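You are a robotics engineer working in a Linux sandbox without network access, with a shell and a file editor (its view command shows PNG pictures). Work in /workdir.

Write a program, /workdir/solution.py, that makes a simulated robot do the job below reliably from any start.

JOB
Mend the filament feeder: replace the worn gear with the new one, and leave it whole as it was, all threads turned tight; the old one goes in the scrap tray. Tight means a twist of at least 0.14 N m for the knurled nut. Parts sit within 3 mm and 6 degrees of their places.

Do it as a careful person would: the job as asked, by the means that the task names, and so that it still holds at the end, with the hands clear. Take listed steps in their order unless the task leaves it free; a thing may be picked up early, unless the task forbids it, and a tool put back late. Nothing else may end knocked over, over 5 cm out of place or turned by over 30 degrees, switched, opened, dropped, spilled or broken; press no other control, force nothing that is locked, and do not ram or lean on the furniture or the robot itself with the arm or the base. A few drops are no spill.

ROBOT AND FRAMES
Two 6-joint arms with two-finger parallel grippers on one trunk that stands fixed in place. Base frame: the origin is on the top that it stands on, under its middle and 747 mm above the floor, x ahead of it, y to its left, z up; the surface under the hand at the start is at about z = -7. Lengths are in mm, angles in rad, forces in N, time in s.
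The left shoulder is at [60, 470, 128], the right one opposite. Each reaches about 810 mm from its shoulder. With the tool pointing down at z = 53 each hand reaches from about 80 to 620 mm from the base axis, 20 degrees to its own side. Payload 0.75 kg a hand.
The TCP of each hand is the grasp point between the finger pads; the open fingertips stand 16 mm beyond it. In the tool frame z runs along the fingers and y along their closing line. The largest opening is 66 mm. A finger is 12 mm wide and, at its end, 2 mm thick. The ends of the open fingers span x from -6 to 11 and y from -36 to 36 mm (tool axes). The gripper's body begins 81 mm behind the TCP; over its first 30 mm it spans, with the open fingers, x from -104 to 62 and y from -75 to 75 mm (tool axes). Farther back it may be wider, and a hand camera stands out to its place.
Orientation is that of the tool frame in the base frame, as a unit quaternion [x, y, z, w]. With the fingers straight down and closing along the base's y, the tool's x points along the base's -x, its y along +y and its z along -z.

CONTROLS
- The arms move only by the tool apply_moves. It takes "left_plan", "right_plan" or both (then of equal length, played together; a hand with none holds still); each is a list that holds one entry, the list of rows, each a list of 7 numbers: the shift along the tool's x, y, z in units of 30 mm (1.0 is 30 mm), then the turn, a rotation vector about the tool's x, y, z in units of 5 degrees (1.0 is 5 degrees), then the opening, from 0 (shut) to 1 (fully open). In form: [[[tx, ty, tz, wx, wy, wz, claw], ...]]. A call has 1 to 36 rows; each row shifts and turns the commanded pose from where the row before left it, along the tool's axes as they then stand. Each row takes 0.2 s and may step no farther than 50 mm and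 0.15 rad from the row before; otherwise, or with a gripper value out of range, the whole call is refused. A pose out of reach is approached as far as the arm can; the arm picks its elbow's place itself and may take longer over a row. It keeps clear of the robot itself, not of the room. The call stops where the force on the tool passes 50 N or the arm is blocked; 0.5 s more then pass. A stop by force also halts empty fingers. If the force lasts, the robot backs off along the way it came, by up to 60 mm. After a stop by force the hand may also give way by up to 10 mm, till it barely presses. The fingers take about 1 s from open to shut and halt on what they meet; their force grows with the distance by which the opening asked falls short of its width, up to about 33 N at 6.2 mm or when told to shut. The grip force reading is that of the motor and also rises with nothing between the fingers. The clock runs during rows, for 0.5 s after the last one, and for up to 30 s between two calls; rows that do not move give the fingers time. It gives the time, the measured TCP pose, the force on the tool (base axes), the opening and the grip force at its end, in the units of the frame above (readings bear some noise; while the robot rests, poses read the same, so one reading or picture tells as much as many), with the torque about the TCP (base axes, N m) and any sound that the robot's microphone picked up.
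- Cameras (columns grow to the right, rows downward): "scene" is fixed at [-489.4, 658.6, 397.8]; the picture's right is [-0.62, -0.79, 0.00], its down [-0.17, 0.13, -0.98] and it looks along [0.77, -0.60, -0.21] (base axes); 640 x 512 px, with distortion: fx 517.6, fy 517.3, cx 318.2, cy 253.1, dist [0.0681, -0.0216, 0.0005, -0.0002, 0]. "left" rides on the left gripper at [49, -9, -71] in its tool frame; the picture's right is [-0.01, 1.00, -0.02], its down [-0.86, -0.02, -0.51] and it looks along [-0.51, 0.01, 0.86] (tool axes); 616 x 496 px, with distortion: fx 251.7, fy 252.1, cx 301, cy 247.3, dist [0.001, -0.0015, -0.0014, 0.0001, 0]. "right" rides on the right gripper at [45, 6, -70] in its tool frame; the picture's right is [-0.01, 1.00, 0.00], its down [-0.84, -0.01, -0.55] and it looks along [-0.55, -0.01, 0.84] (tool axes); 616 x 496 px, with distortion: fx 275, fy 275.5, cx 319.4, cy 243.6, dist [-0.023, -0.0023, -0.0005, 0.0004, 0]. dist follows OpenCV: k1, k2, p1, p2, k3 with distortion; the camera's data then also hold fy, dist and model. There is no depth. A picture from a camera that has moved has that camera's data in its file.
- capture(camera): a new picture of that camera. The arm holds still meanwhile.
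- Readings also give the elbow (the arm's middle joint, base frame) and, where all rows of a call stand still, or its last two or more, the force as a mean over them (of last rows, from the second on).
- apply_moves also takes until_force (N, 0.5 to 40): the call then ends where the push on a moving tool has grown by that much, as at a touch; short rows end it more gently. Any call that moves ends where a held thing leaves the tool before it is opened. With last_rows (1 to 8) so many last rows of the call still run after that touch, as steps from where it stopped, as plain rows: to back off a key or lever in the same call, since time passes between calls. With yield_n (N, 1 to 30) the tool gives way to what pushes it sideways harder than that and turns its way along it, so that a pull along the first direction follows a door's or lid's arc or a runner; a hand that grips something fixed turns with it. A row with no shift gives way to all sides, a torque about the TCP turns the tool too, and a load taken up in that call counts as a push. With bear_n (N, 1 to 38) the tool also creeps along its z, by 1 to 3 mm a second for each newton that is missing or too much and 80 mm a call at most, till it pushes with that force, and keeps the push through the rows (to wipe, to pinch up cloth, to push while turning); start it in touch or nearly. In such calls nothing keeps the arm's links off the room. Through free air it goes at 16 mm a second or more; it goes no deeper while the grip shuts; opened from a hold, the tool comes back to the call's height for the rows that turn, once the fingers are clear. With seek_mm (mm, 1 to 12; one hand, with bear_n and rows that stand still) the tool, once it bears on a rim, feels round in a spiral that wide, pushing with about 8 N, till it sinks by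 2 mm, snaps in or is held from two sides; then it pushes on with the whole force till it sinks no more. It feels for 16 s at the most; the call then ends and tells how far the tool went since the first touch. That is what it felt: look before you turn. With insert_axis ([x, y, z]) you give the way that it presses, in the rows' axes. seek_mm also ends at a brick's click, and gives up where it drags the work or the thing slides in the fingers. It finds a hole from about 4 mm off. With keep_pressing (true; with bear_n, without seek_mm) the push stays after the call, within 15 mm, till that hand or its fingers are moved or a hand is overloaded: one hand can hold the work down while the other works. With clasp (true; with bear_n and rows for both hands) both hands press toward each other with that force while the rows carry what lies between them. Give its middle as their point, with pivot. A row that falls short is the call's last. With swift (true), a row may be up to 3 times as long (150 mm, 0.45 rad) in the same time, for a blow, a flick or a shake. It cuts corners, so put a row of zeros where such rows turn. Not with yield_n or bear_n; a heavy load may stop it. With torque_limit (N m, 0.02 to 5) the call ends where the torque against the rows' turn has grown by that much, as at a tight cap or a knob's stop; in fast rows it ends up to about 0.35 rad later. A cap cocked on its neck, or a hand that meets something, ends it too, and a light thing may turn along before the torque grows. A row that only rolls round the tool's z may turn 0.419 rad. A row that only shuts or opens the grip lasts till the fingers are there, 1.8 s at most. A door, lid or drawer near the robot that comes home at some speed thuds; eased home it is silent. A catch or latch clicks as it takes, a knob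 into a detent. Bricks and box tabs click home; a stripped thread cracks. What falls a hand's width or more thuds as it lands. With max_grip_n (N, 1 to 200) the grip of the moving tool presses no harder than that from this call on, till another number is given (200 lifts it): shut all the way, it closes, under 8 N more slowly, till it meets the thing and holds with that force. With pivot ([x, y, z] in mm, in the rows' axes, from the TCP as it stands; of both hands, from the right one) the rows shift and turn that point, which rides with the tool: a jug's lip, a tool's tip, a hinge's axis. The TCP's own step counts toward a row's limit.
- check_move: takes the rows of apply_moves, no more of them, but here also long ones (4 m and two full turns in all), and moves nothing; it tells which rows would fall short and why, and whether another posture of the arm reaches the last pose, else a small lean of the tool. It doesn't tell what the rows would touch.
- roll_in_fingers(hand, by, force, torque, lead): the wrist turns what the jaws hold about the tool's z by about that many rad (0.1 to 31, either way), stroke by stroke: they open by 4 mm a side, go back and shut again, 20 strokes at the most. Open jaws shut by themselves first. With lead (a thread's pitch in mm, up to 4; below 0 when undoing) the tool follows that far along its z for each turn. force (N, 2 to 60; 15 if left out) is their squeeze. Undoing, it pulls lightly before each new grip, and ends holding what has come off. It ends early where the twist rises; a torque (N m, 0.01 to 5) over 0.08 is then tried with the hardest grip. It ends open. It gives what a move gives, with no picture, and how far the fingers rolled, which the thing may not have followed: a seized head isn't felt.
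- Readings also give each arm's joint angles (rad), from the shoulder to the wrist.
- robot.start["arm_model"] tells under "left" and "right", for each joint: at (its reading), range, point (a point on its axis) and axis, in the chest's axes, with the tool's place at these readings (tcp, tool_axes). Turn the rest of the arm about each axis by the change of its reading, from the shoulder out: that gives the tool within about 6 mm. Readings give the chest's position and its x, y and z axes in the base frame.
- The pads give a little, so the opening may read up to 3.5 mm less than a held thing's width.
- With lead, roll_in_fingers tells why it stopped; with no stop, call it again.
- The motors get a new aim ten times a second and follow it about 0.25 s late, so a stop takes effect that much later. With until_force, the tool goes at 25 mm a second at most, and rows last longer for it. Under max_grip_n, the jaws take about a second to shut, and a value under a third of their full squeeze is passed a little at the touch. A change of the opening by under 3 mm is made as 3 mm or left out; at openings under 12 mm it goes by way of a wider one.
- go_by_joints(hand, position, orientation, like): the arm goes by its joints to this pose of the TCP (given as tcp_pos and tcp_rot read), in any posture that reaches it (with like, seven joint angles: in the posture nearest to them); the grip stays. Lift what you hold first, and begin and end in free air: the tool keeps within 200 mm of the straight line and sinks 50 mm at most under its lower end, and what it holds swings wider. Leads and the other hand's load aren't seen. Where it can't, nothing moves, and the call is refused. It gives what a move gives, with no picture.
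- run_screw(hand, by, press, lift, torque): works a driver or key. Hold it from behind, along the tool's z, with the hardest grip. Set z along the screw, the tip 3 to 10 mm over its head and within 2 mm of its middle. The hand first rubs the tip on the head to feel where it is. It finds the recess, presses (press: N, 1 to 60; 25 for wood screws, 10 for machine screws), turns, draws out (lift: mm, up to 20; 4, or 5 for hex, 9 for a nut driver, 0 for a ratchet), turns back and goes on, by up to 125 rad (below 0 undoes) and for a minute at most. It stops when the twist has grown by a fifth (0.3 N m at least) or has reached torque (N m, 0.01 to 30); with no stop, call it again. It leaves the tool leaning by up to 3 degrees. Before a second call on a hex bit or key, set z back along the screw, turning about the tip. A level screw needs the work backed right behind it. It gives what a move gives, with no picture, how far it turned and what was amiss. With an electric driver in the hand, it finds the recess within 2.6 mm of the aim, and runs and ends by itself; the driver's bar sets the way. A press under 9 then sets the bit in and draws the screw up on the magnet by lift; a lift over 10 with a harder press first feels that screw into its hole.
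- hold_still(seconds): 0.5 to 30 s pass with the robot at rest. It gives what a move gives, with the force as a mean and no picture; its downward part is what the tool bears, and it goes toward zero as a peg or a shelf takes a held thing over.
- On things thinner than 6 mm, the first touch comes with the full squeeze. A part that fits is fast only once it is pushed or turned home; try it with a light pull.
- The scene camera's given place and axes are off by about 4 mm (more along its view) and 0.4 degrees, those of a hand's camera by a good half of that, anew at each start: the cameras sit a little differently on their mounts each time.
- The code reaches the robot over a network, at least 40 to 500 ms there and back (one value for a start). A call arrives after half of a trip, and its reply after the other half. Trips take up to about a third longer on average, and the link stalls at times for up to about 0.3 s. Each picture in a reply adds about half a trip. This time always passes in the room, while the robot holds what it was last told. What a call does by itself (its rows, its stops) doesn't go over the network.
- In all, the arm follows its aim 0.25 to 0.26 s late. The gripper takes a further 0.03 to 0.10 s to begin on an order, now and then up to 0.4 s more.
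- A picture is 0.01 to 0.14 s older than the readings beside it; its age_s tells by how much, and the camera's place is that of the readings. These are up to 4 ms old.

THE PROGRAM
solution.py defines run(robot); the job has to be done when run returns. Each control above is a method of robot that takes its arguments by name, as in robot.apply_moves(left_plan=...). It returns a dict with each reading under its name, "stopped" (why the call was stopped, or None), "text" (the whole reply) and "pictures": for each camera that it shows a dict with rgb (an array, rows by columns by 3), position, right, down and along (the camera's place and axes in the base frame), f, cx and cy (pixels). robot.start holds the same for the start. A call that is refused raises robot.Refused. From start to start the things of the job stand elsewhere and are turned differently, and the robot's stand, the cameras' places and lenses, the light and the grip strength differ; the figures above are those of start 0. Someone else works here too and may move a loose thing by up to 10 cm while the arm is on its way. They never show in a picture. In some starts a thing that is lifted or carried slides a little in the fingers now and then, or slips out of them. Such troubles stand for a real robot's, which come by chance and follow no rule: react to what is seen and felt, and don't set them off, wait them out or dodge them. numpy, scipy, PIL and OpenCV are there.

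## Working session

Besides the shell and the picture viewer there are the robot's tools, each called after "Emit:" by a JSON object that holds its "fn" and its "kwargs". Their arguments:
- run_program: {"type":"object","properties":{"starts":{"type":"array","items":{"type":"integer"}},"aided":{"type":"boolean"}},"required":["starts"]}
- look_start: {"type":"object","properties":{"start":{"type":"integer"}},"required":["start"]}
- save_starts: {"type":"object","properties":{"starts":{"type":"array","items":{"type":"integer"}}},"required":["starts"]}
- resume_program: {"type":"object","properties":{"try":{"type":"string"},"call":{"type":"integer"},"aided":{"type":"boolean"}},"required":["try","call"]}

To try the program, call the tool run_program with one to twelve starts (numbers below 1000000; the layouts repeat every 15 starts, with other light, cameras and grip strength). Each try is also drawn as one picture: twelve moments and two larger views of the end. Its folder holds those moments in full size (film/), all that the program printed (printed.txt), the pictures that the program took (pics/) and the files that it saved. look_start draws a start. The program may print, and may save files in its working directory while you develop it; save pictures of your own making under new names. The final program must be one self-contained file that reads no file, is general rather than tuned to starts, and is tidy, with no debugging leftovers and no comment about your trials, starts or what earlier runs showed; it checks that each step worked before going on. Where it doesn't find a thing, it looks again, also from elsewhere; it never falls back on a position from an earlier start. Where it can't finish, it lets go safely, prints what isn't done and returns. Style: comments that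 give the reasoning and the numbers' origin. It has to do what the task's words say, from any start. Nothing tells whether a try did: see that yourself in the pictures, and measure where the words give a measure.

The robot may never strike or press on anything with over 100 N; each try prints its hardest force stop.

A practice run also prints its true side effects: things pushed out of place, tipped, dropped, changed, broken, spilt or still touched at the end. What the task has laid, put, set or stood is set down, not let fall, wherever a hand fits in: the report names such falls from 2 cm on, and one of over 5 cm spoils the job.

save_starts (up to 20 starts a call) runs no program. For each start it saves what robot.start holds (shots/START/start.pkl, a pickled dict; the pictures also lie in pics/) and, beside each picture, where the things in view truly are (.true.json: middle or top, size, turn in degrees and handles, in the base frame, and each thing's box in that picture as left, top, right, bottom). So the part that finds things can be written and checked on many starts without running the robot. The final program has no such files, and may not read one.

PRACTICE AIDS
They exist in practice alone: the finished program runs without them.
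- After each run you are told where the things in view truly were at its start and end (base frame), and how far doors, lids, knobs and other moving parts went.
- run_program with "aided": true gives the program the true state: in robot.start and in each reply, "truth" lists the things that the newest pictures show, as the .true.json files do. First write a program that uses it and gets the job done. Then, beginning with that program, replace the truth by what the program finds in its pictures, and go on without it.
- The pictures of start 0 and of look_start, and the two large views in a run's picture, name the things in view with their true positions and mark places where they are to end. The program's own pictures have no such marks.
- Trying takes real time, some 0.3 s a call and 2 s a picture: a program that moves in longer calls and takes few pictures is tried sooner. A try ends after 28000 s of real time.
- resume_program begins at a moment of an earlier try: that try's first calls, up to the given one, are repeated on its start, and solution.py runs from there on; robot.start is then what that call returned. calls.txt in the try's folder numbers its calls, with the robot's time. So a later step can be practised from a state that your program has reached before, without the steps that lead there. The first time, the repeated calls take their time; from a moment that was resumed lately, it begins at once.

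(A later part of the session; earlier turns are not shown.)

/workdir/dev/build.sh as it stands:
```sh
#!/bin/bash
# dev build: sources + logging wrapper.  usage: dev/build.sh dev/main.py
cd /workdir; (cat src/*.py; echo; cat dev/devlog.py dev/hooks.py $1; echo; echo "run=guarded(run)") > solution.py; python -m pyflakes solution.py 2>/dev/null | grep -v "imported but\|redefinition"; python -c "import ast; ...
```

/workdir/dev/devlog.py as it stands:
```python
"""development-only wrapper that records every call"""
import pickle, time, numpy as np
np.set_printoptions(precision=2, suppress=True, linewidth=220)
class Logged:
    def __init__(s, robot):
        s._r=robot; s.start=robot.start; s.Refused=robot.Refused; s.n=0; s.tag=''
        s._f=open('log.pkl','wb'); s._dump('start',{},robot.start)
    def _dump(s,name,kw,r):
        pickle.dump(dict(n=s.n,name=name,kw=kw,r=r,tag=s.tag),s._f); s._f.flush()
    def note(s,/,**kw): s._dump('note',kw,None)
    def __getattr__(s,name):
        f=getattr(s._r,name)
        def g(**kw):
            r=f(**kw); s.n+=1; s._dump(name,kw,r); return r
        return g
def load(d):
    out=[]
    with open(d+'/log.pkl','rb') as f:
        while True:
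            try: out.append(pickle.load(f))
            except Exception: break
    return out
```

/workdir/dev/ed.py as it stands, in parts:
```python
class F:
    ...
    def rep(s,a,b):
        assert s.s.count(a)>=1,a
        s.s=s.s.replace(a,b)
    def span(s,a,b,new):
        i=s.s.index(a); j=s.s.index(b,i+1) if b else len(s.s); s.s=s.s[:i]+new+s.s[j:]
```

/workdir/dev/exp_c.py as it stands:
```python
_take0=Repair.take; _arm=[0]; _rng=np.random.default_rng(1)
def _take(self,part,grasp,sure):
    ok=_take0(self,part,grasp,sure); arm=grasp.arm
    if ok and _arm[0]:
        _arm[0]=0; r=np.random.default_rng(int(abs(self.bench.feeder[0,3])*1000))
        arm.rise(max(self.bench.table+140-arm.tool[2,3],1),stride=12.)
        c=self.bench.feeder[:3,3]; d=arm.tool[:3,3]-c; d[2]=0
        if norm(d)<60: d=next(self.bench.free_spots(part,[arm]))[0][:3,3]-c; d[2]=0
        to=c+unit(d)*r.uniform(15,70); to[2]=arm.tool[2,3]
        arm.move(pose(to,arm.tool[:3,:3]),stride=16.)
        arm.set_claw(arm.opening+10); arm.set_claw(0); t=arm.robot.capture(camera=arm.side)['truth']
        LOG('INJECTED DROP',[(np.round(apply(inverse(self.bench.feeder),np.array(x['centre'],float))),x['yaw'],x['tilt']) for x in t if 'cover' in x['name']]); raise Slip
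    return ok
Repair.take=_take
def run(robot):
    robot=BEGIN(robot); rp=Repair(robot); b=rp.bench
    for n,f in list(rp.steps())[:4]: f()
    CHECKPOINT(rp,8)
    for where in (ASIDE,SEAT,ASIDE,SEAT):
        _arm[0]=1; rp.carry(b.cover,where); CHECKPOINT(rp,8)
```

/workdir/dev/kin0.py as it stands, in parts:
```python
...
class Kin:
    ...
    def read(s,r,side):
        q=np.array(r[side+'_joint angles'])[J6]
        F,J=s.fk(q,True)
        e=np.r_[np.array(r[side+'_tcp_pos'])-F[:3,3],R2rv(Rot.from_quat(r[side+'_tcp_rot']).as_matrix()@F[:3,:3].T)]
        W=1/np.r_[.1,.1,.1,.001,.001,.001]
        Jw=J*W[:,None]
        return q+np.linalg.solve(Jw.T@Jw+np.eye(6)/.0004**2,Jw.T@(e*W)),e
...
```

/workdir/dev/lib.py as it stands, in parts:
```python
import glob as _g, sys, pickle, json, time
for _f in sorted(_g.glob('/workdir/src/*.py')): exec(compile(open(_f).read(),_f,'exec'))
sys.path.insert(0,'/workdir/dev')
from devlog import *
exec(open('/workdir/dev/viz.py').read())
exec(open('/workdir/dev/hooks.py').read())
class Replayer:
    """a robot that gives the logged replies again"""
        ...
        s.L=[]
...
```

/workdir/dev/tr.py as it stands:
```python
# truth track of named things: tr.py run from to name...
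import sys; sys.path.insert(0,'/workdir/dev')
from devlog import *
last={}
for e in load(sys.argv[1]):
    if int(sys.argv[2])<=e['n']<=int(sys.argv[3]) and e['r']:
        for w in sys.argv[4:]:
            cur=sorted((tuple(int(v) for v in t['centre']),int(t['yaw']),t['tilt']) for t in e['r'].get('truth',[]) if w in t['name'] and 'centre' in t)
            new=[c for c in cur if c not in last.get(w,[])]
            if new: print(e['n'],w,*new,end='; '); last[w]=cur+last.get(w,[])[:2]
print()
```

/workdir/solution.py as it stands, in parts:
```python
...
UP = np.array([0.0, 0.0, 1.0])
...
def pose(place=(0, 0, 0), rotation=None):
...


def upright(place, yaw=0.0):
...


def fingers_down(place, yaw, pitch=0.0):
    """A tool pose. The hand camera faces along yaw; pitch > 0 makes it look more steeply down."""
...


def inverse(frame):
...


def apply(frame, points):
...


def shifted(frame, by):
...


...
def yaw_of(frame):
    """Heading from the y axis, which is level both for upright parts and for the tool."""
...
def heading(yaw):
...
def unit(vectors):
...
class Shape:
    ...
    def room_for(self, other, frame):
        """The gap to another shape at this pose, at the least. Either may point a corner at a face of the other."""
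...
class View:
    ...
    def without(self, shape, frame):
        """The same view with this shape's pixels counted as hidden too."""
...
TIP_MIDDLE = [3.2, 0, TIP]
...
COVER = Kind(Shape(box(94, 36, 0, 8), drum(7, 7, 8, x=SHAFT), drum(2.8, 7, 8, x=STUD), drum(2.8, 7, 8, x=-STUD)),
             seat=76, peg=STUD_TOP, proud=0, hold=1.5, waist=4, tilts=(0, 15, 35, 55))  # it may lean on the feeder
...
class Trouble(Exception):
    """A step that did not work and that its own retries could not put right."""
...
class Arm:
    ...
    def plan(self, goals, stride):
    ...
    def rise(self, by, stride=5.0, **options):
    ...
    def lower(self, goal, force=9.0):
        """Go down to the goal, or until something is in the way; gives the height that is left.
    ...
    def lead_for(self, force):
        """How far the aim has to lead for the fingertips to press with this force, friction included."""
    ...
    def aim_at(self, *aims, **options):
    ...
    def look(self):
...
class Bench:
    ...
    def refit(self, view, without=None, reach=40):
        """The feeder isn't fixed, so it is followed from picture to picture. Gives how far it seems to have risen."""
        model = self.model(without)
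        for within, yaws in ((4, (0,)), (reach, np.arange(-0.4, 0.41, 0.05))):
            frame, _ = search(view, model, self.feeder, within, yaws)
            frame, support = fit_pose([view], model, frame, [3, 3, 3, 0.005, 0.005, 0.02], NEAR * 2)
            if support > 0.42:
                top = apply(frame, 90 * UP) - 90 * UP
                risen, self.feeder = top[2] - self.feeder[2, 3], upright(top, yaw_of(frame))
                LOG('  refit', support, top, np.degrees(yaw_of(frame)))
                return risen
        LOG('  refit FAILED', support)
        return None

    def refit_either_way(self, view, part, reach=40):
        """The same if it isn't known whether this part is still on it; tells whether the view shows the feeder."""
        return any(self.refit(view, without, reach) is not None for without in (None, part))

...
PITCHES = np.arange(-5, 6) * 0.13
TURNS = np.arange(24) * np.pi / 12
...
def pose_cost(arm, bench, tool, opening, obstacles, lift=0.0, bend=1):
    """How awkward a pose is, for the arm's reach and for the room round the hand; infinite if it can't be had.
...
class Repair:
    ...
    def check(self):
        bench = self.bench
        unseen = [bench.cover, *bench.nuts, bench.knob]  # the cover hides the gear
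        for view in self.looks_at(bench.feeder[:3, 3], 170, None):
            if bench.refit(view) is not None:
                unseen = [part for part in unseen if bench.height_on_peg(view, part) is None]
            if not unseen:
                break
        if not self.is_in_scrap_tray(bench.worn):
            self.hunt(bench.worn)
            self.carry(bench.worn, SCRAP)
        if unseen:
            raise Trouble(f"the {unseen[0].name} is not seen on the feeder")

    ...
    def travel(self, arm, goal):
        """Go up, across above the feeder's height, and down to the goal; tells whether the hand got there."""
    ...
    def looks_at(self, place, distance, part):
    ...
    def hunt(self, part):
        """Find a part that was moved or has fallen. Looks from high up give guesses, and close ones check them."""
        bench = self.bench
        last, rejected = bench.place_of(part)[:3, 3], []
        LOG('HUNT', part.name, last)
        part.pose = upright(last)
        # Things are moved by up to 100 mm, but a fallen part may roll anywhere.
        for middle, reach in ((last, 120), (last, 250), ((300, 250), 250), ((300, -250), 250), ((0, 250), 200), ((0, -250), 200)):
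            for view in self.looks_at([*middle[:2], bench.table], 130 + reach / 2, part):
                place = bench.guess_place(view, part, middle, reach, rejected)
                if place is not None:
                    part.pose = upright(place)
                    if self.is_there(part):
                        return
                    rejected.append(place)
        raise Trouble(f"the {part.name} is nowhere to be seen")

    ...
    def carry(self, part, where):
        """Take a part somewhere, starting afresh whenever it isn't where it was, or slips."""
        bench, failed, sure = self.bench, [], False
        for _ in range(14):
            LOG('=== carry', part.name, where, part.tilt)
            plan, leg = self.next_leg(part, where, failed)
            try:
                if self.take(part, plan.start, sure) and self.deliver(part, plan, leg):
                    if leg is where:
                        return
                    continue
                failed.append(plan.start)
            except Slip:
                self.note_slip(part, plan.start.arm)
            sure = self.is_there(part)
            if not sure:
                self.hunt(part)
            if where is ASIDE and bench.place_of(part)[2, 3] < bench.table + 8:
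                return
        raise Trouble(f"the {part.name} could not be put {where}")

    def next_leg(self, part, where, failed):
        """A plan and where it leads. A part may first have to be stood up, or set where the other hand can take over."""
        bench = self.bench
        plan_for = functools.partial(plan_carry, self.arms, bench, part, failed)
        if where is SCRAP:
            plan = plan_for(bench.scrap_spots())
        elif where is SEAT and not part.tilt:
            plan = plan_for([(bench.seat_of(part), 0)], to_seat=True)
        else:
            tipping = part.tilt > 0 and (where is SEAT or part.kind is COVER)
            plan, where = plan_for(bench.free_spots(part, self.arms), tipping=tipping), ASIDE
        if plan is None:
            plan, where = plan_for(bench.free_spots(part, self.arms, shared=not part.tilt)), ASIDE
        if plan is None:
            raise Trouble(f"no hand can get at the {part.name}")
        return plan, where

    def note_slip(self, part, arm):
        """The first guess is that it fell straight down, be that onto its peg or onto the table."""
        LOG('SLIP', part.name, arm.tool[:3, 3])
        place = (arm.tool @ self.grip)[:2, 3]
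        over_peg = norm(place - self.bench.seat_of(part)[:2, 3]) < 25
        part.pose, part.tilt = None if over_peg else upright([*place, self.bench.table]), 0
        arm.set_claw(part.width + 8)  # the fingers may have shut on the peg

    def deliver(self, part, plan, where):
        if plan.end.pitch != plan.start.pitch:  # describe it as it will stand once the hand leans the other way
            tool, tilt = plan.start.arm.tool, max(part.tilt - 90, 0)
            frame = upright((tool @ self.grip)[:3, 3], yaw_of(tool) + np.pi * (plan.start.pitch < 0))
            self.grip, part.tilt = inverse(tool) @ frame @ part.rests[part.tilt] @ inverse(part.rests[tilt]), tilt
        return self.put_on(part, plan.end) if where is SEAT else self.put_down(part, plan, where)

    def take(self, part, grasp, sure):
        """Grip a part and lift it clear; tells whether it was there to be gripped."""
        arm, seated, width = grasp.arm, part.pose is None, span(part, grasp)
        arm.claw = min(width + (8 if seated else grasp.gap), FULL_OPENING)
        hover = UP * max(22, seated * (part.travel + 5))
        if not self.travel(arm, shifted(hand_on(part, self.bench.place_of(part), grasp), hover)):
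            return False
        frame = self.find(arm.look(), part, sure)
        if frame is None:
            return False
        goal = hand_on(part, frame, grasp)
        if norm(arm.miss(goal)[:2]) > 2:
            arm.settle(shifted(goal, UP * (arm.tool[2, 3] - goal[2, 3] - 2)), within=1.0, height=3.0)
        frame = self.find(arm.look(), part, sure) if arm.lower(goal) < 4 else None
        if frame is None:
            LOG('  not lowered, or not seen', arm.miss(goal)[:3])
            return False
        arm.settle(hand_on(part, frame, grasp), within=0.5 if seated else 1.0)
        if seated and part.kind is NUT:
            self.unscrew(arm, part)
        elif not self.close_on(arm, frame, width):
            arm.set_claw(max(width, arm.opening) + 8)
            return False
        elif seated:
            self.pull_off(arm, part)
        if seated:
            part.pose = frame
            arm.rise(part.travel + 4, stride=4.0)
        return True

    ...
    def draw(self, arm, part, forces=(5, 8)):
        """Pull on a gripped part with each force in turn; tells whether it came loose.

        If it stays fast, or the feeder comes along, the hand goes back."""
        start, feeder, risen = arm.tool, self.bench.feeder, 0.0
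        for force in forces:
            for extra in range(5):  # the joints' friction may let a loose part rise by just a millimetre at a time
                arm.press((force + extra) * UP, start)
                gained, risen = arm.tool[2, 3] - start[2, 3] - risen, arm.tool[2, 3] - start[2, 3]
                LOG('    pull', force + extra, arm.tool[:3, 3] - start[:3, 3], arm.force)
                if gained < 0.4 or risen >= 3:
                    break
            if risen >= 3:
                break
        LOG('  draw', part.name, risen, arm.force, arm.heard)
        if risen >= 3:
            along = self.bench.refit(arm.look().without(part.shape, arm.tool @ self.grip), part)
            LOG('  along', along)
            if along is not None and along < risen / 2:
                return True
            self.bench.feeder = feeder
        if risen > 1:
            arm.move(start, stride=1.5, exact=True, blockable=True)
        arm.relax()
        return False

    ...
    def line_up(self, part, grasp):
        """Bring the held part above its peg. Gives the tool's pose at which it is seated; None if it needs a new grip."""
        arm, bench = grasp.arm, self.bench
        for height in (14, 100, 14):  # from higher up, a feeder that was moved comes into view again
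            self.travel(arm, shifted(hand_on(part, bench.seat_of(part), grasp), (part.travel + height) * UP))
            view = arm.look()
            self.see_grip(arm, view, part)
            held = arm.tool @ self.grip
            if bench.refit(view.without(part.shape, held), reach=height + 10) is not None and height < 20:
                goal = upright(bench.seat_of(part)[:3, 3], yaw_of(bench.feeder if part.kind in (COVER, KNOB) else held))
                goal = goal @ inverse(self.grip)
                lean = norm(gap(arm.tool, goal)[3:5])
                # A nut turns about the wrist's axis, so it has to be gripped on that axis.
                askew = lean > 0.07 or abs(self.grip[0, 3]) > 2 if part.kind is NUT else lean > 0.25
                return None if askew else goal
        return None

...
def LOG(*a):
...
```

```bash
cd /workdir && grep "identify cover" runs/03[2-6]*/out.txt | grep -E "\[\(([0-9]{2}|10[0-9]|11[0-9])," | cut -c1-200; awk '$1>=318' runs/036_start171/out.txt | cut -c1-160 | head -70; cat dev/ed.py
```

```text
runs/033_start120/out.txt:329   identify cover 0 [126.92  69.87  -9.71] -150.17 [(52, 0), (47, 0)]
runs/034_start149/out.txt:304   identify cover 0 [132.34  58.56  67.24] 77.58 [(103, 0), (99, 0), (98, 0)]
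runs/036_start150/out.txt:460   identify cover 0 [ 115.32 -162.62   -0.51] -13.93 [(113, 0), (102, 0)]
runs/036_start150/out.txt:480   identify cover 0 [ 115.27 -162.71   -0.12] -13.8 [(103, 0), (90, 0)]
runs/036_start150/out.txt:530   identify cover 0 [ 120.75 -157.71   -0.37] -30.88 [(88, 0), (87, 0), (78, 0)]
runs/036_start167/out.txt:441   identify cover 15 [195.73  35.29 -11.66] 136.77 [(58, 15), (54, 15)]
runs/036_start167/out.txt:686   identify cover 0 [ 224.5  -472.45   -4.8 ] -3.02 [(92, 0), (90, 0)]
runs/036_start167/out.txt:718   identify cover 0 [308.12 -74.69  -4.77] -16.29 [(89, 0)]
318 INJECTED DROP [(array([-72.,  62.,   4.]), 11.0, 0)]
318 SLIP cover [123.98  63.31 126.58]
334   identify cover 0 [122.28  63.97 -10.34] -0.0 []
334 HUNT cover [122.28  63.97 -10.34]
338   guess cover 0.51 [110.04  93.7   -8.34]
352   identify cover 0 [109.06  94.55  -9.73] 11.92 [(149, 0), (130, 0)]
352 CHECKPOINT 8
352 === carry cover on the feeder 0
352   plan 15.51 left -0.13 180 180 [152.83   7.94  61.16] t 725.0
357   locate cover 12 0.65 [108.9   94.57 -10.49] [-0.16  0.02 -0.76]
359   not lowered, or not seen [  0.05   1.14 -11.46]
374   identify cover 0 [109.06  94.65  -9.95] 12.01 [(166, 0), (145, 0)]
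374 === carry cover on the feeder 0
374   plan 16.26 left 0.26 0 0 [152.83   7.94  61.16] t 797.3
379   locate cover 12 0.66 [109.39  94.63 -10.12] [ 0.34 -0.03 -0.17]
381   not lowered, or not seen [  0.86   0.57 -10.42]
396   identify cover 0 [108.88  94.57 -10.01] 11.98 [(163, 0), (141, 0)]
396 === carry cover on the feeder 0
396   plan 17.74 left -0.13 180 180 [152.83   7.94  61.16] t 873.9
401   locate cover 12 0.68 [109.06  94.84 -10.78] [ 0.18  0.26 -0.77]
403   not lowered, or not seen [  0.45  -0.5  -11.69]
418   identify cover 0 [109.03  94.62 -10.06] 11.97 [(155, 0), (135, 0)]
418 === carry cover on the feeder 0
418   plan 17.68 right 0.0 180 180 [152.83   7.94  61.16] t 575.6
424   locate cover 12 0.63 [109.5   95.03 -10.31] [ 0.47  0.42 -0.25]
425     settle 1 [-0.17  0.81  0.18]
427   not lowered, or not seen [  0.55   1.51 -10.73]
442   identify cover 0 [109.08  94.59  -9.49] 11.98 [(161, 0), (140, 0)]
442 === carry cover on the feeder 0
442   plan 18.25 left 0.26 0 0 [152.83   7.94  61.16] t 1033.9
447   locate cover 12 0.67 [109.36  94.76 -10.06] [ 0.28  0.17 -0.57]
449   not lowered, or not seen [  0.05   0.08 -10.32]
464   identify cover 0 [108.98  94.54  -9.99] 11.99 [(164, 0), (140, 0)]
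464 === carry cover on the feeder 0
464   plan 18.93 right -0.13 0 0 [152.83   7.94  61.16] t 999.1
469   locate cover 12 0.67 [109.4   94.46 -10.48] [ 0.42 -0.07 -0.49]
472   not lowered, or not seen [  0.32   2.2  -12.28]
487   identify cover 0 [108.96  94.47  -9.85] 12.0 [(156, 0), (137, 0)]
487 === carry cover on the feeder 0
487   plan 19.87 left -0.13 180 180 [152.83   7.94  61.16] t 1196.4
492   locate cover 12 0.67 [109.04  94.72 -10.61] [ 0.08  0.24 -0.76]
494   not lowered, or not seen [  0.7    0.46 -11.48]
509   identify cover 0 [108.93  94.51 -10.05] 11.94 [(157, 0), (138, 0)]
509 === carry cover on the feeder 0
509   plan 20.25 right 0.0 180 180 [152.83   7.94  61.16] t 1161.2
532   identify cover 0 [109.11  94.49  -9.95] 12.0 [(157, 0), (137, 0)]
532 === carry cover on the feeder 0
532   plan 20.79 left 0.26 0 0 [152.83   7.94  61.16] t 1355.3
537   locate cover 12 0.66 [109.26  94.97 -10.37] [ 0.15  0.48 -0.42]
539   not lowered, or not seen [  0.49   0.74 -10.75]
554   identify cover 0 [109.34  94.6   -9.44] 12.05 [(146, 0), (126, 0)]
554 === carry cover on the feeder 0
554   plan 19.72 right -0.13 0 0 [152.83   7.94  61.16] t 1320.3
561   locate cover 12 0.65 [109.23  94.46 -10.11] [-0.11 -0.14 -0.67]
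563   not lowered, or not seen [-0.43 -0.45 -9.94]
578   identify cover 0 [109.14  94.48 -10.22] 11.89 [(160, 0), (139, 0)]
578 === carry cover on the feeder 0
578   plan 21.95 left -0.13 180 180 [152.83   7.94  61.16] t 1514.4
583   locate cover 12 0.66 [108.89  94.49 -10.49] [-0.25  0.01 -0.27]
584     settle 1 [ 0.43  0.01 -1.82]
586   not lowered, or not seen [  0.59   0.65 -11.36]
601   identify cover 0 [108.93  94.59 -10.03] 12.03 [(155, 0), (136, 0)]
601 === carry cover on the feeder 0
601   plan 21.82 right 0.0 180 180 [152.83   7.94  61.16] t 1479.0
608   locate cover 12 0.64 [109.33  94.71 -10.62] [ 0.4   0.12 -0.59]
610   not lowered, or not seen [  1.2    2.87 -11.04]
625   identify cover 0 [109.03  94.73 -10.04] 12.0 [(157, 0), (136, 0)]
625 === carry cover on the feeder 0
625   plan 22.09 left 0.26 0 0 [152.83   7.94  61.16] t 1677.1
630   locate cover 12 0.68 [109.55  95.02 -10.51] [ 0.52  0.29 -0.47]
class F:
    def __init__(s,name):
        import glob; s.p=glob.glob(f'/workdir/src/{name}*.py')[0]; s.s=open(s.p).read()
    def __enter__(s): return s
    def __exit__(s,t,*a):
        if t is None: open(s.p,'w').write(s.s)
    def rep(s,a,b):
        assert s.s.count(a)>=1,a
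        s.s=s.s.replace(a,b)
    def span(s,a,b,new):
        i=s.s.index(a); j=s.s.index(b,i+1) if b else len(s.s); s.s=s.s[:i]+new+s.s[j:]
```

```bash
cd /workdir && rm -rf /tmp/src_before_drag && cp -r src /tmp/src_before_drag && cat > /tmp/e1.py <<'E'
exec(open('/workdir/dev/ed.py').read())
with F('50') as f:
    f.rep('''so it is followed from picture to picture. Gives how far it seems to have risen."""''','''so it is followed from picture to picture. Tells whether the view shows it."""''')
    f.span('''                top = apply(frame, 90 * UP) - 90 * UP
                risen''','''    def refit_either_way''','''                self.feeder = upright(apply(frame, 90 * UP) - 90 * UP, yaw_of(frame))
                LOG('  refit', support, self.feeder[:3, 3], np.degrees(yaw_of(frame)))
                return True
        LOG('  refit FAILED', support)
        return False

''')
    f.rep('''The same if it isn't known whether this part is still on it; tells whether the view shows the feeder."""
        return any(self.refit(view, without, reach) is not None for without in (None, part))''','''The same if it isn't known whether this part is still on it."""
        return self.refit(view, None, reach) or self.refit(view, part, reach)''')
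with F('80') as f:
    f.rep("if bench.refit(view) is not None:","if bench.refit(view):")
    f.rep("reach=height + 10) is not None and","reach=height + 10) and")
    f.span('''        if risen >= 3:
            along =''','''        if risen > 1:''','''        if risen >= 3:
            # Lifted by one stud, the feeder tips and rises only half as far. The pictures tell its height to 1.5 mm.
            if risen < 9:
                arm.rise(10 - risen, stride=2.0, blockable=True)
            view = arm.look().without(part.shape, arm.tool @ self.grip)
            if self.bench.refit(view, part) and self.bench.table < feeder[2, 3] + 3:
                LOG('  along', self.bench.table - feeder[2, 3], arm.force)
                return True
            LOG('  CAME along', self.bench.table - feeder[2, 3], arm.force)
            self.bench.feeder = feeder
''')
    f.rep("arm.rise(part.travel + 4, stride=4.0)","arm.rise(part.travel, stride=4.0)")
    f.span('''        # Things are moved by up to 100 mm''','''            for view in self.looks_at([*middle''','''        areas = [(last, 120), (last, 200)]  # things are moved by up to 100 mm
        if part.kind is not COVER:  # a fallen part may roll anywhere
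            areas += [((300, 250), 250), ((300, -250), 250), ((0, 250), 200), ((0, -250), 200)]
        for middle, reach in areas:
''')
    f.span('''            plan, leg = self.next_leg(part, where, failed)''','''            except Slip:''','''            plan, leg = self.next_leg(part, where, failed)
            try:
                if part.kind is COVER and part.pose is not None and (plan is None or len(failed) > 1):
                    self.drag_clear(part)
                    failed.clear()
                elif plan is None:
                    break
                elif not (self.take(part, plan.start, sure) and self.deliver(part, plan, leg)):
                    failed.append(plan.start)
                elif leg is where:
                    return
                else:
                    continue
''')
    f.rep('''        if plan is None:
            raise Trouble(f"no hand can get at the {part.name}")
        return plan, where
''','''        return plan, where

    def drag_clear(self, cover):
        """With the shut fingertips on its top, slide a fallen cover away from what keeps the fingers from its side."""
        bench, obstacles = self.bench, self.bench.obstacles(cover)
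        way = max((35 * heading(yaw) for yaw in TURNS), key=lambda way: obstacles.room_for(cover.shape, shifted(cover.pose, way)))
        lands = apply(cover.pose @ cover.rests[cover.tilt], [[x, 0, cover.height] for x in (-17, 21)])  # between its holes
        tools = [fingers_down(land, yaw, pitch) @ inverse(pose(TIP_MIDDLE)) for land in lands for yaw in TURNS for pitch in PITCHES]
        cost, arm, tool = min(((pose_cost(arm, bench, tool, 0, obstacles, 30) + 10 * tool[2, 2], arm, tool)
                               for arm in self.arms for tool in tools), key=lambda choice: choice[0])
        LOG('DRAG', cost, arm.side, way)
        if not np.isfinite(cost):
            raise Trouble("no hand can get at the cover")
        arm.claw = 0
        if self.travel(arm, shifted(tool, 15 * UP)):
            arm.lower(shifted(tool, -8 * UP), force=7.0)
            lead = arm.lead_for(unit(way) * 3 - 7 * UP)
            arm.aim_at(*(joints + lead for joints in arm.plan([shifted(arm.tool, way)], 3.0)))
            arm.rise(25)
            cover.pose = shifted(cover.pose, 0.8 * way)
''')
E
python /tmp/e1.py && grep -n "refit(" src/*.py | cut -c1-170 && sed -i 's/^def run(robot):\n    robot=BEGIN/&/' dev/exp_c.py && dev/build.sh dev/exp_c.py && python -c "import ast;ast.parse(open('solution.py').read())"
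```

```text
src/50_bench.py:131:    def refit(self, view, without=None, reach=40):
src/50_bench.py:146:        return self.refit(view, None, reach) or self.refit(view, part, reach)
src/80_job.py:44:            if bench.refit(view):
src/80_job.py:90:        bench.refit(view)
src/80_job.py:289:            if self.bench.refit(view, part) and self.bench.table < feeder[2, 3] + 3:
src/80_job.py:331:            self.bench.refit(self.other(arm).look())
src/80_job.py:419:            if bench.refit(view.without(part.shape, held), reach=height + 10) and height < 20:
src/80_job.py:481:            bench.refit(view.without(nut.shape, shifted(bench.seat_of(nut), 2 * UP)), nut)
src/80_job.py:493:        self.bench.refit(arm.look().without(nut.shape, arm.tool @ self.grip), nut)
```

Emit:
{"fn": "run_program", "kwargs": {"starts": [150,163,164,166,167,171], "aided": true}}

```text
start 150: the program ran to its end; ended at 1737 s after 681 calls; force stops 0; side effects: the hand isn't clear of ex body; picture: runs/037_start150/film.png
truly, at the start (base frame, mm): feeder body middle [145.0, -91.0, 40.0], turned -42.0 degrees; idler bearing middle [131.0, -79.0, 52.0], turned -42.0 degrees; new gear middle [249.0, 65.0, 6.0], turned 90.0 degrees; feeder cover middle [145.0, -91.0, 71.0], turned -42.0 degrees; knurled nut middle [117.0, -66.0, 82.0], turned 49.0 degrees; knurled nut middle [173.0, -117.0, 83.0], turned 80.0 degrees; feed knob middle [146.0, -93.0, 85.0], turned -42.0 degrees; worn gear middle [146.0, -93.0, 56.0], turned -42.0 degrees; scrap tray top [232.0, -267.0, -3.0], turned -109.0 degrees; toy crab middle [264.0, -610.0, 4.0], turned -18.0 degrees; scrap tray middle [232.0, -267.0, 3.0], turned -109.0 degrees; leaflet middle [517.0, -178.0, 125.0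], turned -84.0 degrees
truly, at the end (base frame, mm): feeder body middle [151.0, -80.0, 40.0], turned -49.0 degrees; idler bearing middle [139.0, -66.0, 52.0], turned -49.0 degrees; new gear middle [249.0, 65.0, 6.0], turned 90.0 degrees; feeder cover middle [151.0, -79.0, 71.0], turned -50.0 degrees; knurled nut middle [296.0, -78.0, -1.0], turned -126.0 degrees; feed knob middle [285.0, -145.0, -1.0], turned -105.0 degrees; worn gear middle [152.0, -81.0, 56.0], turned -49.0 degrees; scrap tray top [232.0, -267.0, -3.0], turned -109.0 degrees; scrap tray middle [232.0, -267.0, 3.0], turned -109.0 degrees; parts tray middle [286.0, 99.0, -2.0], turned -87.0 degrees; leaflet middle [517.0, -178.0, 125.0], turned -84.0 degrees

start 163: the program ran to its end; ended at 1299 s after 550 calls; force stops 0; side effects: none; picture: runs/037_start163/film.png
truly, at the start (base frame, mm): feeder body middle [145.0, -88.0, 43.0], turned 73.0 degrees; idler bearing middle [140.0, -105.0, 54.0], turned 73.0 degrees; new gear middle [13.0, -190.0, 10.0], turned 46.0 degrees; feeder cover middle [145.0, -88.0, 74.0], turned 73.0 degrees; knurled nut middle [134.0, -124.0, 84.0], turned 73.0 degrees; knurled nut middle [156.0, -53.0, 84.0], turned 73.0 degrees; feed knob middle [146.0, -86.0, 88.0], turned 73.0 degrees; worn gear middle [146.0, -86.0, 58.0], turned 73.0 degrees; scrap tray top [236.0, 91.0, 0.0], turned 17.0 degrees; toy crab middle [297.0, 447.0, 8.0], turned 172.0 degrees; clicker case middle [413.0, 305.0, 7.0], turned 151.0 degrees
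truly, at the end (base frame, mm): feeder body middle [144.0, -88.0, 43.0], turned 74.0 degrees; idler bearing middle [139.0, -105.0, 54.0], turned 74.0 degrees; new gear middle [13.0, -190.0, 10.0], turned 46.0 degrees; feeder cover middle [277.0, -83.0, 13.0], turned 133.0 degrees; knurled nut middle [252.0, -192.0, 2.0], turned 164.0 degrees; knurled nut middle [292.0, -72.0, 2.0], turned 162.0 degrees; feed knob middle [286.0, -138.0, 2.0], turned 61.0 degrees; worn gear middle [145.0, -86.0, 58.0], turned 74.0 degrees; scrap tray top [236.0, 91.0, 0.0], turned 17.0 degrees; scrap tray middle [236.0, 91.0, 6.0], turned 17.0 degrees; toy crab middle [297.0, 447.0, 8.0], turned 172.0 degrees; clicker case middle [413.0, 305.0, 7.0], turned 151.0 degrees; parts tray middle [-31.0, -190.0, 1.0], turned 53.0 degrees; glued sample middle [300.0, 195.0, -256.0], turned 52.0 degrees; leaflet middle [-127.0, 170.0, 128.0], turned 45.0 degrees
CRASH

start 164: the program ran to its end; ended at 1670 s after 589 calls; force stops 0; side effects: the hand isn't clear of ex body; ex nut1 was turned back after it was tightened; picture: runs/037_start164/film.png
truly, at the start (base frame, mm): feeder body middle [130.0, 58.0, 44.0], turned 78.0 degrees; idler bearing middle [126.0, 41.0, 55.0], turned 78.0 degrees; new gear middle [157.0, -90.0, 13.0], turned -98.0 degrees; feeder cover middle [130.0, 58.0, 74.0], turned 78.0 degrees; knurled nut middle [122.0, 23.0, 84.0], turned -127.0 degrees; knurled nut middle [137.0, 92.0, 84.0], turned -19.0 degrees; feed knob middle [130.0, 60.0, 87.0], turned 78.0 degrees; worn gear middle [130.0, 60.0, 59.0], turned 78.0 degrees; scrap tray top [197.0, 280.0, 3.0], turned 94.0 degrees; parts tray middle [105.0, -137.0, 4.0],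 turned 81.0 degrees; scrap tray middle [197.0, 280.0, 9.0], turned 94.0 degrees; clicker case middle [325.0, 522.0, 10.0], turned -172.0 degrees
truly, at the end (base frame, mm): feeder body middle [256.0, 0.0, 44.0], turned 34.0 degrees; idler bearing middle [242.0, -10.0, 55.0], turned 34.0 degrees; new gear middle [287.0, -56.0, 8.0], turned -118.0 degrees; feeder cover middle [256.0, 0.0, 74.0], turned 33.0 degrees; knurled nut middle [297.0, -149.0, 5.0], turned 172.0 degrees; knurled nut middle [286.0, 19.0, 84.0], turned -18.0 degrees; feed knob middle [267.0, 121.0, 6.0], turned 92.0 degrees; worn gear middle [258.0, 1.0, 59.0], turned 18.0 degrees; scrap tray top [197.0, 280.0, 3.0], turned 94.0 degrees; parts tray middle [130.0, -132.0, 4.0], turned 70.0 degrees; scrap tray middle [197.0, 280.0, 9.0], turned 94.0 degrees; clicker case middle [325.0, 522.0, 10.0], turned -172.0 degrees; toy crab middle [147.0, 600.0, 11.0], turned 122.0 degrees; leaflet middle [-165.0, 107.0, 132.0], turned 88.0 degrees
CRASH

start 166: the program ran to its end; ended at 1386 s after 603 calls; force stops 0; side effects: the hand isn't clear of ex body; picture: runs/037_start166/film.png
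truly, at the start (base frame, mm): feeder body middle [138.0, 52.0, 40.0], turned 109.0 degrees; idler bearing middle [144.0, 34.0, 51.0], turned 109.0 degrees; new gear middle [249.0, -97.0, 6.0], turned -110.0 degrees; feeder cover middle [138.0, 52.0, 71.0], turned 109.0 degrees; knurled nut middle [150.0, 16.0, 82.0], turned 109.0 degrees; knurled nut middle [126.0, 88.0, 82.0], turned -62.0 degrees; feed knob middle [137.0, 54.0, 85.0], turned 109.0 degrees; worn gear middle [137.0, 54.0, 55.0], turned 109.0 degrees; scrap tray top [22.0, 236.0, -4.0], turned 122.0 degrees; parts tray middle [242.0, -154.0, -3.0], turned 144.0 degrees; scrap tray middle [22.0, 236.0, 2.0], turned 122.0 degrees
truly, at the end (base frame, mm): feeder body middle [138.0, 52.0, 40.0], turned 109.0 degrees; idler bearing middle [144.0, 35.0, 51.0], turned 109.0 degrees; new gear middle [249.0, -97.0, 6.0], turned -110.0 degrees; feeder cover middle [138.0, 53.0, 71.0], turned 109.0 degrees; knurled nut middle [215.0, 184.0, -2.0], turned -33.0 degrees; knurled nut middle [284.0, 64.0, -2.0], turned -144.0 degrees; feed knob middle [294.0, 137.0, -1.0], turned 115.0 degrees; worn gear middle [138.0, 54.0, 55.0], turned 109.0 degrees; scrap tray top [22.0, 236.0, -4.0], turned 122.0 degrees; scrap tray middle [22.0, 236.0, 2.0], turned 122.0 degrees; parts tray middle [242.0, -154.0, -3.0], turned 144.0 degrees; leaflet middle [-157.0, -117.0, 124.0], turned 129.0 degrees

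start 167: the program ran to its end; ended at 1906 s after 694 calls; force stops 0; side effects: the hand isn't clear of ex cover; picture: runs/037_start167/film.png
truly, at the start (base frame, mm): feeder body middle [309.0, -21.0, 39.0], turned -59.0 degrees; idler bearing middle [300.0, -5.0, 50.0], turned -59.0 degrees; new gear middle [195.0, 129.0, 5.0], turned 31.0 degrees; feeder cover middle [309.0, -21.0, 70.0], turned -59.0 degrees; knurled nut middle [290.0, 11.0, 81.0], turned 74.0 degrees; knurled nut middle [329.0, -53.0, 80.0], turned -59.0 degrees; feed knob middle [310.0, -22.0, 84.0], turned -59.0 degrees; worn gear middle [310.0, -22.0, 54.0], turned -59.0 degrees; leaflet middle [534.0, 76.0, 124.0], turned -87.0 degrees; parts tray middle [235.0, 178.0, -4.0], turned -68.0 degrees; scrap tray middle [165.0, -194.0, 1.0], turned -61.0 degrees; toy crab middle [372.0, -492.0, 3.0], turned 38.0 degrees; clicker case middle [231.0, -470.0, 1.0], turned -3.0 degrees
truly, at the end (base frame, mm): feeder body middle [310.0, -20.0, 39.0], turned -59.0 degrees; idler bearing middle [300.0, -4.0, 50.0], turned -59.0 degrees; new gear middle [195.0, 129.0, 5.0], turned 31.0 degrees; feeder cover middle [310.0, -21.0, 70.0], turned -59.0 degrees; knurled nut middle [170.0, 20.0, -3.0], turned -26.0 degrees; knurled nut middle [169.0, -67.0, -3.0], turned 139.0 degrees; feed knob middle [309.0, -164.0, -2.0], turned -67.0 degrees; worn gear middle [311.0, -21.0, 54.0], turned -59.0 degrees; scrap tray top [165.0, -194.0, -5.0], turned -61.0 degrees; leaflet middle [534.0, 76.0, 124.0], turned -87.0 degrees; parts tray middle [235.0, 178.0, -4.0], turned -68.0 degrees; scrap tray middle [165.0, -194.0, 1.0], turned -61.0 degrees

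start 171: the program ran to its end; ended at 1682 s after 653 calls; force stops 0; side effects: the hand isn't clear of ex body; picture: runs/037_start171/film.png
truly, at the start (base frame, mm): feeder body middle [152.0, 5.0, 36.0], turned -24.0 degrees; idler bearing middle [137.0, 12.0, 47.0], turned -24.0 degrees; new gear middle [211.0, 192.0, 4.0], turned 82.0 degrees; feeder cover middle [152.0, 5.0, 66.0], turned -24.0 degrees; knurled nut middle [120.0, 19.0, 77.0], turned 121.0 degrees; knurled nut middle [185.0, -10.0, 76.0], turned -24.0 degrees; feed knob middle [154.0, 4.0, 79.0], turned -24.0 degrees; worn gear middle [154.0, 4.0, 51.0], turned -24.0 degrees; scrap tray top [271.0, -137.0, -6.0], turned -76.0 degrees; leaflet middle [521.0, 61.0, 123.0], turned -72.0 degrees; parts tray middle [252.0, 219.0, -4.0], turned -80.0 degrees; scrap tray middle [271.0, -137.0, 1.0], turned -76.0 degrees; clicker case middle [214.0, -410.0, 2.0], turned -23.0 degrees
truly, at the end (base frame, mm): feeder body middle [153.0, 5.0, 36.0], turned -24.0 degrees; idler bearing middle [137.0, 12.0, 47.0], turned -24.0 degrees; new gear middle [211.0, 190.0, 4.0], turned 83.0 degrees; feeder cover middle [153.0, 5.0, 66.0], turned -24.0 degrees; knurled nut middle [89.0, -127.0, -4.0], turned -42.0 degrees; knurled nut middle [160.0, -143.0, -4.0], turned 137.0 degrees; feed knob middle [281.0, 84.0, -3.0], turned -16.0 degrees; worn gear middle [154.0, 4.0, 51.0], turned -24.0 degrees; scrap tray top [271.0, -137.0, -6.0], turned -76.0 degrees; scrap tray middle [271.0, -137.0, 1.0], turned -76.0 degrees; parts tray middle [251.0, 216.0, -4.0], turned -79.0 degrees; clicker case middle [214.0, -410.0, 2.0], turned -23.0 degrees; toy crab middle [421.0,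 -507.0, 1.0], turned 41.0 degrees; leaflet middle [521.0, 61.0, 123.0], turned -72.0 degrees
```

```bash
cd /workdir && grep -E "DRAG|CAME|INJECTED|Trouble:|Error|hold MISSED" runs/037*/out.txt | cut -c10-170; grep -n "second nut" runs/037_start164/out.txt | head -1; python dev/tr.py runs/037_start164 0 720 "feeder body" | tr ';' '\n' | head -30
```

```text
start150/out.txt:288 INJECTED DROP [(array([-21., -72.,  12.]), -51.0, 162)]
start150/out.txt:316 DRAG -9.98 right [-24.75 -24.75   0.  ]
start150/out.txt:352 INJECTED DROP [(array([-36., -50.,  18.]), -77.0, 180)]
start150/out.txt:381 DRAG -9.87 right [ 0. 35.  0.]
start150/out.txt:400 DRAG -8.93 right [ 9.06 33.81  0.  ]
start150/out.txt:424 DRAG -6.28 left [ 0. 35.  0.]
start150/out.txt:448 DRAG -7.53 left [ 9.06 33.81  0.  ]
start150/out.txt:472 DRAG -8.44 left [ 0. 35.  0.]
start150/out.txt:495 DRAG -9.2 left [ 0. 35.  0.]
start150/out.txt:569 INJECTED DROP [(array([-25., -75.,   4.]), -52.0, 180)]
start150/out.txt:584 DRAG -9.91 right [-24.75 -24.75   0.  ]
start150/out.txt:621 INJECTED DROP []
start150/out.txt:636 DRAG -9.98 right [-24.75 -24.75   0.  ]
start163/out.txt:331 INJECTED DROP [(array([  -6., -194.,    5.]), 112.0, 0)]
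start163/out.txt:428 INJECTED DROP [(array([  44., -125.,   20.]), 133.0, 90)]
start163/out.txt:<run_path>.Trouble: the cover is nowhere to be seen
start164/out.txt:466 INJECTED DROP [(array([ 7., -2., 83.]), 38.0, 13)]
start164/out.txt:<run_path>.Trouble: the cover is nowhere to be seen
start166/out.txt:315 INJECTED DROP [(array([  27., -128.,    9.]), 78.0, 0)]
start166/out.txt:344 DRAG -10.0 left [-30.31 -17.5    0.  ]
start166/out.txt:381 INJECTED DROP [(array([-13., -66.,  16.]), 109.0, 24)]
start166/out.txt:409 DRAG -9.71 left [17.5  30.31  0.  ]
start166/out.txt:478 INJECTED DROP [(array([ 49., -93.,   9.]), 117.0, 0)]
start166/out.txt:523 INJECTED DROP [(array([ 34., -74.,   8.]), 110.0, 180)]
start166/out.txt:556 DRAG -9.93 left [ 24.75 -24.75   0.  ]
start167/out.txt:320 INJECTED DROP [(array([35., -4., 84.]), -58.0, 29)]
start167/out.txt:400 INJECTED DROP [(array([ 83., -31.,  14.]), -178.0, 14)]
start167/out.txt:497 DRAG -10.0 right [ 24.75 -24.75   0.  ]
start167/out.txt:570 INJECTED DROP [(array([160., -71.,   6.]), 74.0, 180)]
start167/out.txt:637 INJECTED DROP [(array([ 46., -98.,   6.]), 136.0, 0)]
start171/out.txt:317 INJECTED DROP []
start171/out.txt:365 INJECTED DROP [(array([-51.,  90.,   4.]), -23.0, 0)]
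start171/out.txt:464 INJECTED DROP [(array([  9., 122.,  10.]), 10.0, 19)]
start171/out.txt:558 DRAG -10.0 left [-30.31 -17.5    0.  ]
start171/out.txt:595 INJECTED DROP []
95:297 === carry second nut aside 0
0 feeder body ((130, 58, 44), 78, 0)
 69 feeder body ((130, 57, 44), 78, 0)
 70 feeder body ((129, 57, 44), 78, 0)
 77 feeder body ((129, 57, 44), 79, 0)
 78 feeder body ((130, 59, 44), 79, 0)
 79 feeder body ((129, 59, 44), 79, 0)
 83 feeder body ((128, 58, 45), 79, 0)
 84 feeder body ((129, 58, 46), 78, 0)
 86 feeder body ((129, 58, 46), 79, 0)
 87 feeder body ((129, 56, 44), 79, 0)
 90 feeder body ((129, 57, 44), 79, 0)
 91 feeder body ((117, -38, 69), 77, 33)
 92 feeder body ((123, -27, 56), 86, 13)
 150 feeder body ((117, -32, 56), 86, 11)
 167 feeder body ((116, -32, 56), 86, 11)
 168 feeder body ((105, -23, 62), 77, 9)
 169 feeder body ((213, -55, 64), 35, 15)
 170 feeder body ((204, -64, 52), 26, 4)
 171 feeder body ((204, -63, 51), 25, 6)
 172 feeder body ((211, -59, 61), 33, 12)
 173 feeder body ((256, -15, 69), 50, 27)
 174 feeder body ((247, -25, 44), 51, 0)
 191 feeder body ((248, -23, 44), 51, 0)
 245 feeder body ((248, -22, 44), 51, 0)
 282 feeder body ((246, -21, 44), 50, 0)
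 284 feeder body ((246, -21, 44), 49, 0)
 285 feeder body ((246, -20, 44), 49, 0)
 289 feeder body ((245, -20, 44), 49, 0)
 291 feeder body ((241, -14, 44), 49, 0)
 293 feeder body ((241, -13, 44), 49, 0)
```

```bash
cd /workdir && awk '$1>=60 && $1<=300' runs/037_start164/out.txt | cut -c1-190 | head -100
```

```text
60   refit 0.69 [134.2   59.66  -2.54] 77.72
60   on peg knob 0.7 [ 0.04 -0.11 -1.  ]
62   refit 0.66 [134.    59.82  -2.3 ] 77.61
62   on peg knob 0.66 [ 0.02 -0.07 -1.19]
65     settle 3 [-0.15 -0.    0.  ]
66   grip True 24.6 [ 2.02  0.   17.87]
67     pull 5 [-0.08 -0.01  0.07] [ 2.1 -7.  -4.7]
68     pull 8 [-0.04 -0.15  0.09] [ 1.6 -5.1 -4.1]
69     pull 10 [-0.36 -0.45  0.52] [ 1.8 -8.5 -7. ]
70     pull 11 [-0.41 -0.54  0.54] [  1.8 -10.8  -9.3]
71     pull 11 [-0.57 -0.36  0.64] [  0.5  -5.4 -10.8]
71   draw knob 0.64 [  0.5  -5.4 -10.8] 
73   hold 14.93 (-34, -10, 13) [ 1.42  0.36  2.21 -0.02 -0.4   1.58] 2.14
74   swung [ 1.42 -0.43  2.52 -0.04 -0.3   1.6 ] [ 1.42 -0.44  2.52 -0.02 -0.31  1.58] None
79     bear 5 [-0.14 -0.47  0.27] [ 0.2 -0.5 10.8]
80     bear 10 [0.43 0.21 1.7 ] [-0.3  0.6 15.9]
81     bear 15 [1.08 1.31 3.18] [ 0.9  5.1 17.2]
81   holding [-33.12  -8.52  16.91] [ 0.9  5.1 17.2]
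82     pull 13 [-0.14  1.47 -0.16] [  1.3  -4.1 -13.2]
83     pull 16 [-1.5   0.6   0.54] [  0.1  -0.1 -15.9]
84     pull 17 [-0.99  0.39  1.42] [ -0.1   0.4 -18.8]
85     pull 18 [-0.81 -0.02  1.22] [ -0.5  -4.9 -17.3]
86     pull 19 [-0.81 -0.02  1.49] [  0.6  -3.3 -17.2]
87     ! left  {'heard': 'pop'}
87     pull 22 [-0.01 -4.63 20.01] [ 0.7 -1.8 -2.3]
87   draw knob 20.01 [ 0.7 -1.8 -2.3] pop
88   refit 0.66 [133.04  58.56  -2.62] 79.11
88   along -0.31 [ 0.7 -1.8 -2.3]
93   swung [ 0.27 -0.33  1.66 -0.    1.85  0.27] [ 0.27 -0.33  1.64  0.    1.86  0.27] None
100   in hand knob 0.01 0.51 [0.28 0.14 1.03 0.02 0.03 0.  ] [ 2.31  0.14 18.9 ]
100   in hand knob 0.2 0.63 [ 0.16  0.08  1.09 -0.07  3.55  0.01] [ 2.55  0.08 18.95]
103   set down -0.56 [-0.6  1.7  3.1]
107   locate knob 8 0.67 [270.83 122.86  -4.97] [-0.28 -0.68 -1.47]
107 === carry first nut aside 0
107   plan 0.38 left 0 210 300 [285.    60.    -2.62] t 250.7
111   refit FAILED 0.23
111   on peg first nut 0.14 [-0.06 -0.    3.45]
115   refit FAILED 0.4
115   refit FAILED 0.41
118   refit FAILED 0.41
118   refit FAILED 0.41
121   refit FAILED 0.16
121   refit FAILED 0.15
124   refit FAILED 0.22
124   refit FAILED 0.21
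127   refit FAILED 0.22
127   refit FAILED 0.23
130   refit FAILED 0.23
130   refit FAILED 0.23
130 HUNT first nut [139.71  93.24  75.46]
133   guess first nut 0.47 [130.64  16.62  75.46]
142   identify first nut 0 [130.93  18.22  78.44] -0.0 [(35, 0), (28, 180), (26, 180), (21, 45)]
142 === carry first nut aside 0
142   plan 0.47 right 0.0 120 60 [240.   -45.    -2.62] t 227.4
147   locate first nut 12 0.44 [130.81  17.45  78.09] [-0.12 -0.77 -0.34]
149   locate first nut 12 0.41 [130.67  17.67  77.95] [-0.14  0.21 -0.14]
149   not lowered, or not seen [-1.65 -0.53  1.41]
159   identify first nut 0 [117.55  10.91  83.58] -0.0 [(36, 0)]
159 === carry first nut aside 0
159   plan 0.35 right 0.0 75 60 [240.   -45.    -2.62] t 497.0
162   locate first nut 12 0.52 [117.48   9.55  82.55] [-0.07 -1.36 -1.03]
164   locate first nut 12 0.38 [118.18   9.72  81.96] [ 0.69  0.16 -0.59]
166     settle 2 [0.44 0.64 0.02]
167   grip True 20.1 [-0.12  0.   19.71]
174     ! right stopped in row 10 (right hand): the held thing left the tool; the commanded pose is now the measured one {}
174 SLIP first nut [272.8   -3.1  109.46]
192   identify first nut 0 [272.98  -2.54  -2.62] -0.0 []
192 HUNT first nut [272.98  -2.54  -2.62]
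196   guess first nut 0.65 [290.19 -35.4   -0.62]
210   identify first nut 0 [290.19 -35.4   -0.62] -0.0 []
214   guess first nut 0.57 [291.92   0.61  -0.62]
228   identify first nut 0 [291.92   0.61  -0.62] -0.0 []
232   guess first nut 0.63 [247.91 -44.84  -0.62]
246   identify first nut 0 [247.91 -44.84  -0.62] -0.0 []
250   guess first nut 0.75 [ 203.96 -131.49   -0.62]
264   identify first nut 0 [ 204.57 -131.31    6.25] -0.0 [(35, 0), (26, 45), (24, 45), (22, 45)]
264 === carry first nut aside 0
264   plan 0.58 right 0.0 60 60 [270.    -5.    -2.62] t 763.7
269   locate first nut 12 0.52 [ 205.37 -129.93    4.93] [ 0.81  1.38 -1.32]
270     settle 1 [-0.17  0.51 -2.06]
272   locate first nut 12 0.48 [ 205.56 -130.04    5.18] [ 0.18 -0.11  0.25]
273     settle 1 [ 0.14 -0.07  0.08]
274   grip True 18.9 [ 0.36  0.   19.94]
283   in hand first nut 0.01 0.38 [ 0.04 -0.03 -0.04  0.04  0.14 -0.  ] [ 0.42 -0.03 19.91]
285   set down 16.56 [1.5 2.  1.9]
290   in hand first nut 0.2 0.4 [ 0.57 -0.02 -0.96  0.05  2.79 -0.01] [ 1.38 -0.06 19.01]
293   set down 4.56 [-0.5  0.7  1.9]
297   locate first nut 8 0.5 [291.91 -53.45   1.09] [-0.12  1.13 -0.87]
297 === carry second nut aside 0
297   plan 0.38 left 0 195 300 [285.    60.    -2.62] t 464.2
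```

```bash
cd /workdir && cat dev/k3.py; python dev/k3.py runs/037_start164 right 73 95 2>&1 | cut -c1-200 | tail -30
```

```text
exec(open('/workdir/dev/lib.py').read())
run=sys.argv[1]; side=sys.argv[2]; a0,a1=int(sys.argv[3]),int(sys.argv[4]); C=None
for e in load('runs/'+run):
    if e['name']=='note' or not a0<=e['n']<=a1 or side+'_tcp_pos' not in e['r']: continue
    r=e['r']; T=pose(r[side+'_tcp_pos'],Rotation.from_quat(r[side+'_tcp_rot']).as_matrix())
    if C is None: C=T0=T
    else:
        for row in e['kw'].get(side+'_plan',[[]])[0]: C=C@nudge(np.array(row[:6])*([30]*3+[np.radians(5)]*3))
    print(e['n'],e['name'][:5],side+'_plan' in e['kw'],'pos',gap(T0,T)[:3].round(1),'lead',(gap(T,C)*[1,1,1,1e3,1e3,1e3]).round(1),r[side+'_ft_force'],r[side+'_wrist_torque'],(r['stopped'] or '')[:30],r.get('heard',''))
Traceback (most recent call last):
  File "/workdir/dev/k3.py", line 3, in <module>
    for e in load('runs/'+run):
             ~~~~^^^^^^^^^^^^^
  File "/workdir/dev/devlog.py", line 18, in load
    with open(d+'/log.pkl','rb') as f:
         ~~~~^^^^^^^^^^^^^^^^^^^
FileNotFoundError: [Errno 2] No such file or directory: 'runs/runs/037_start164/log.pkl'
```

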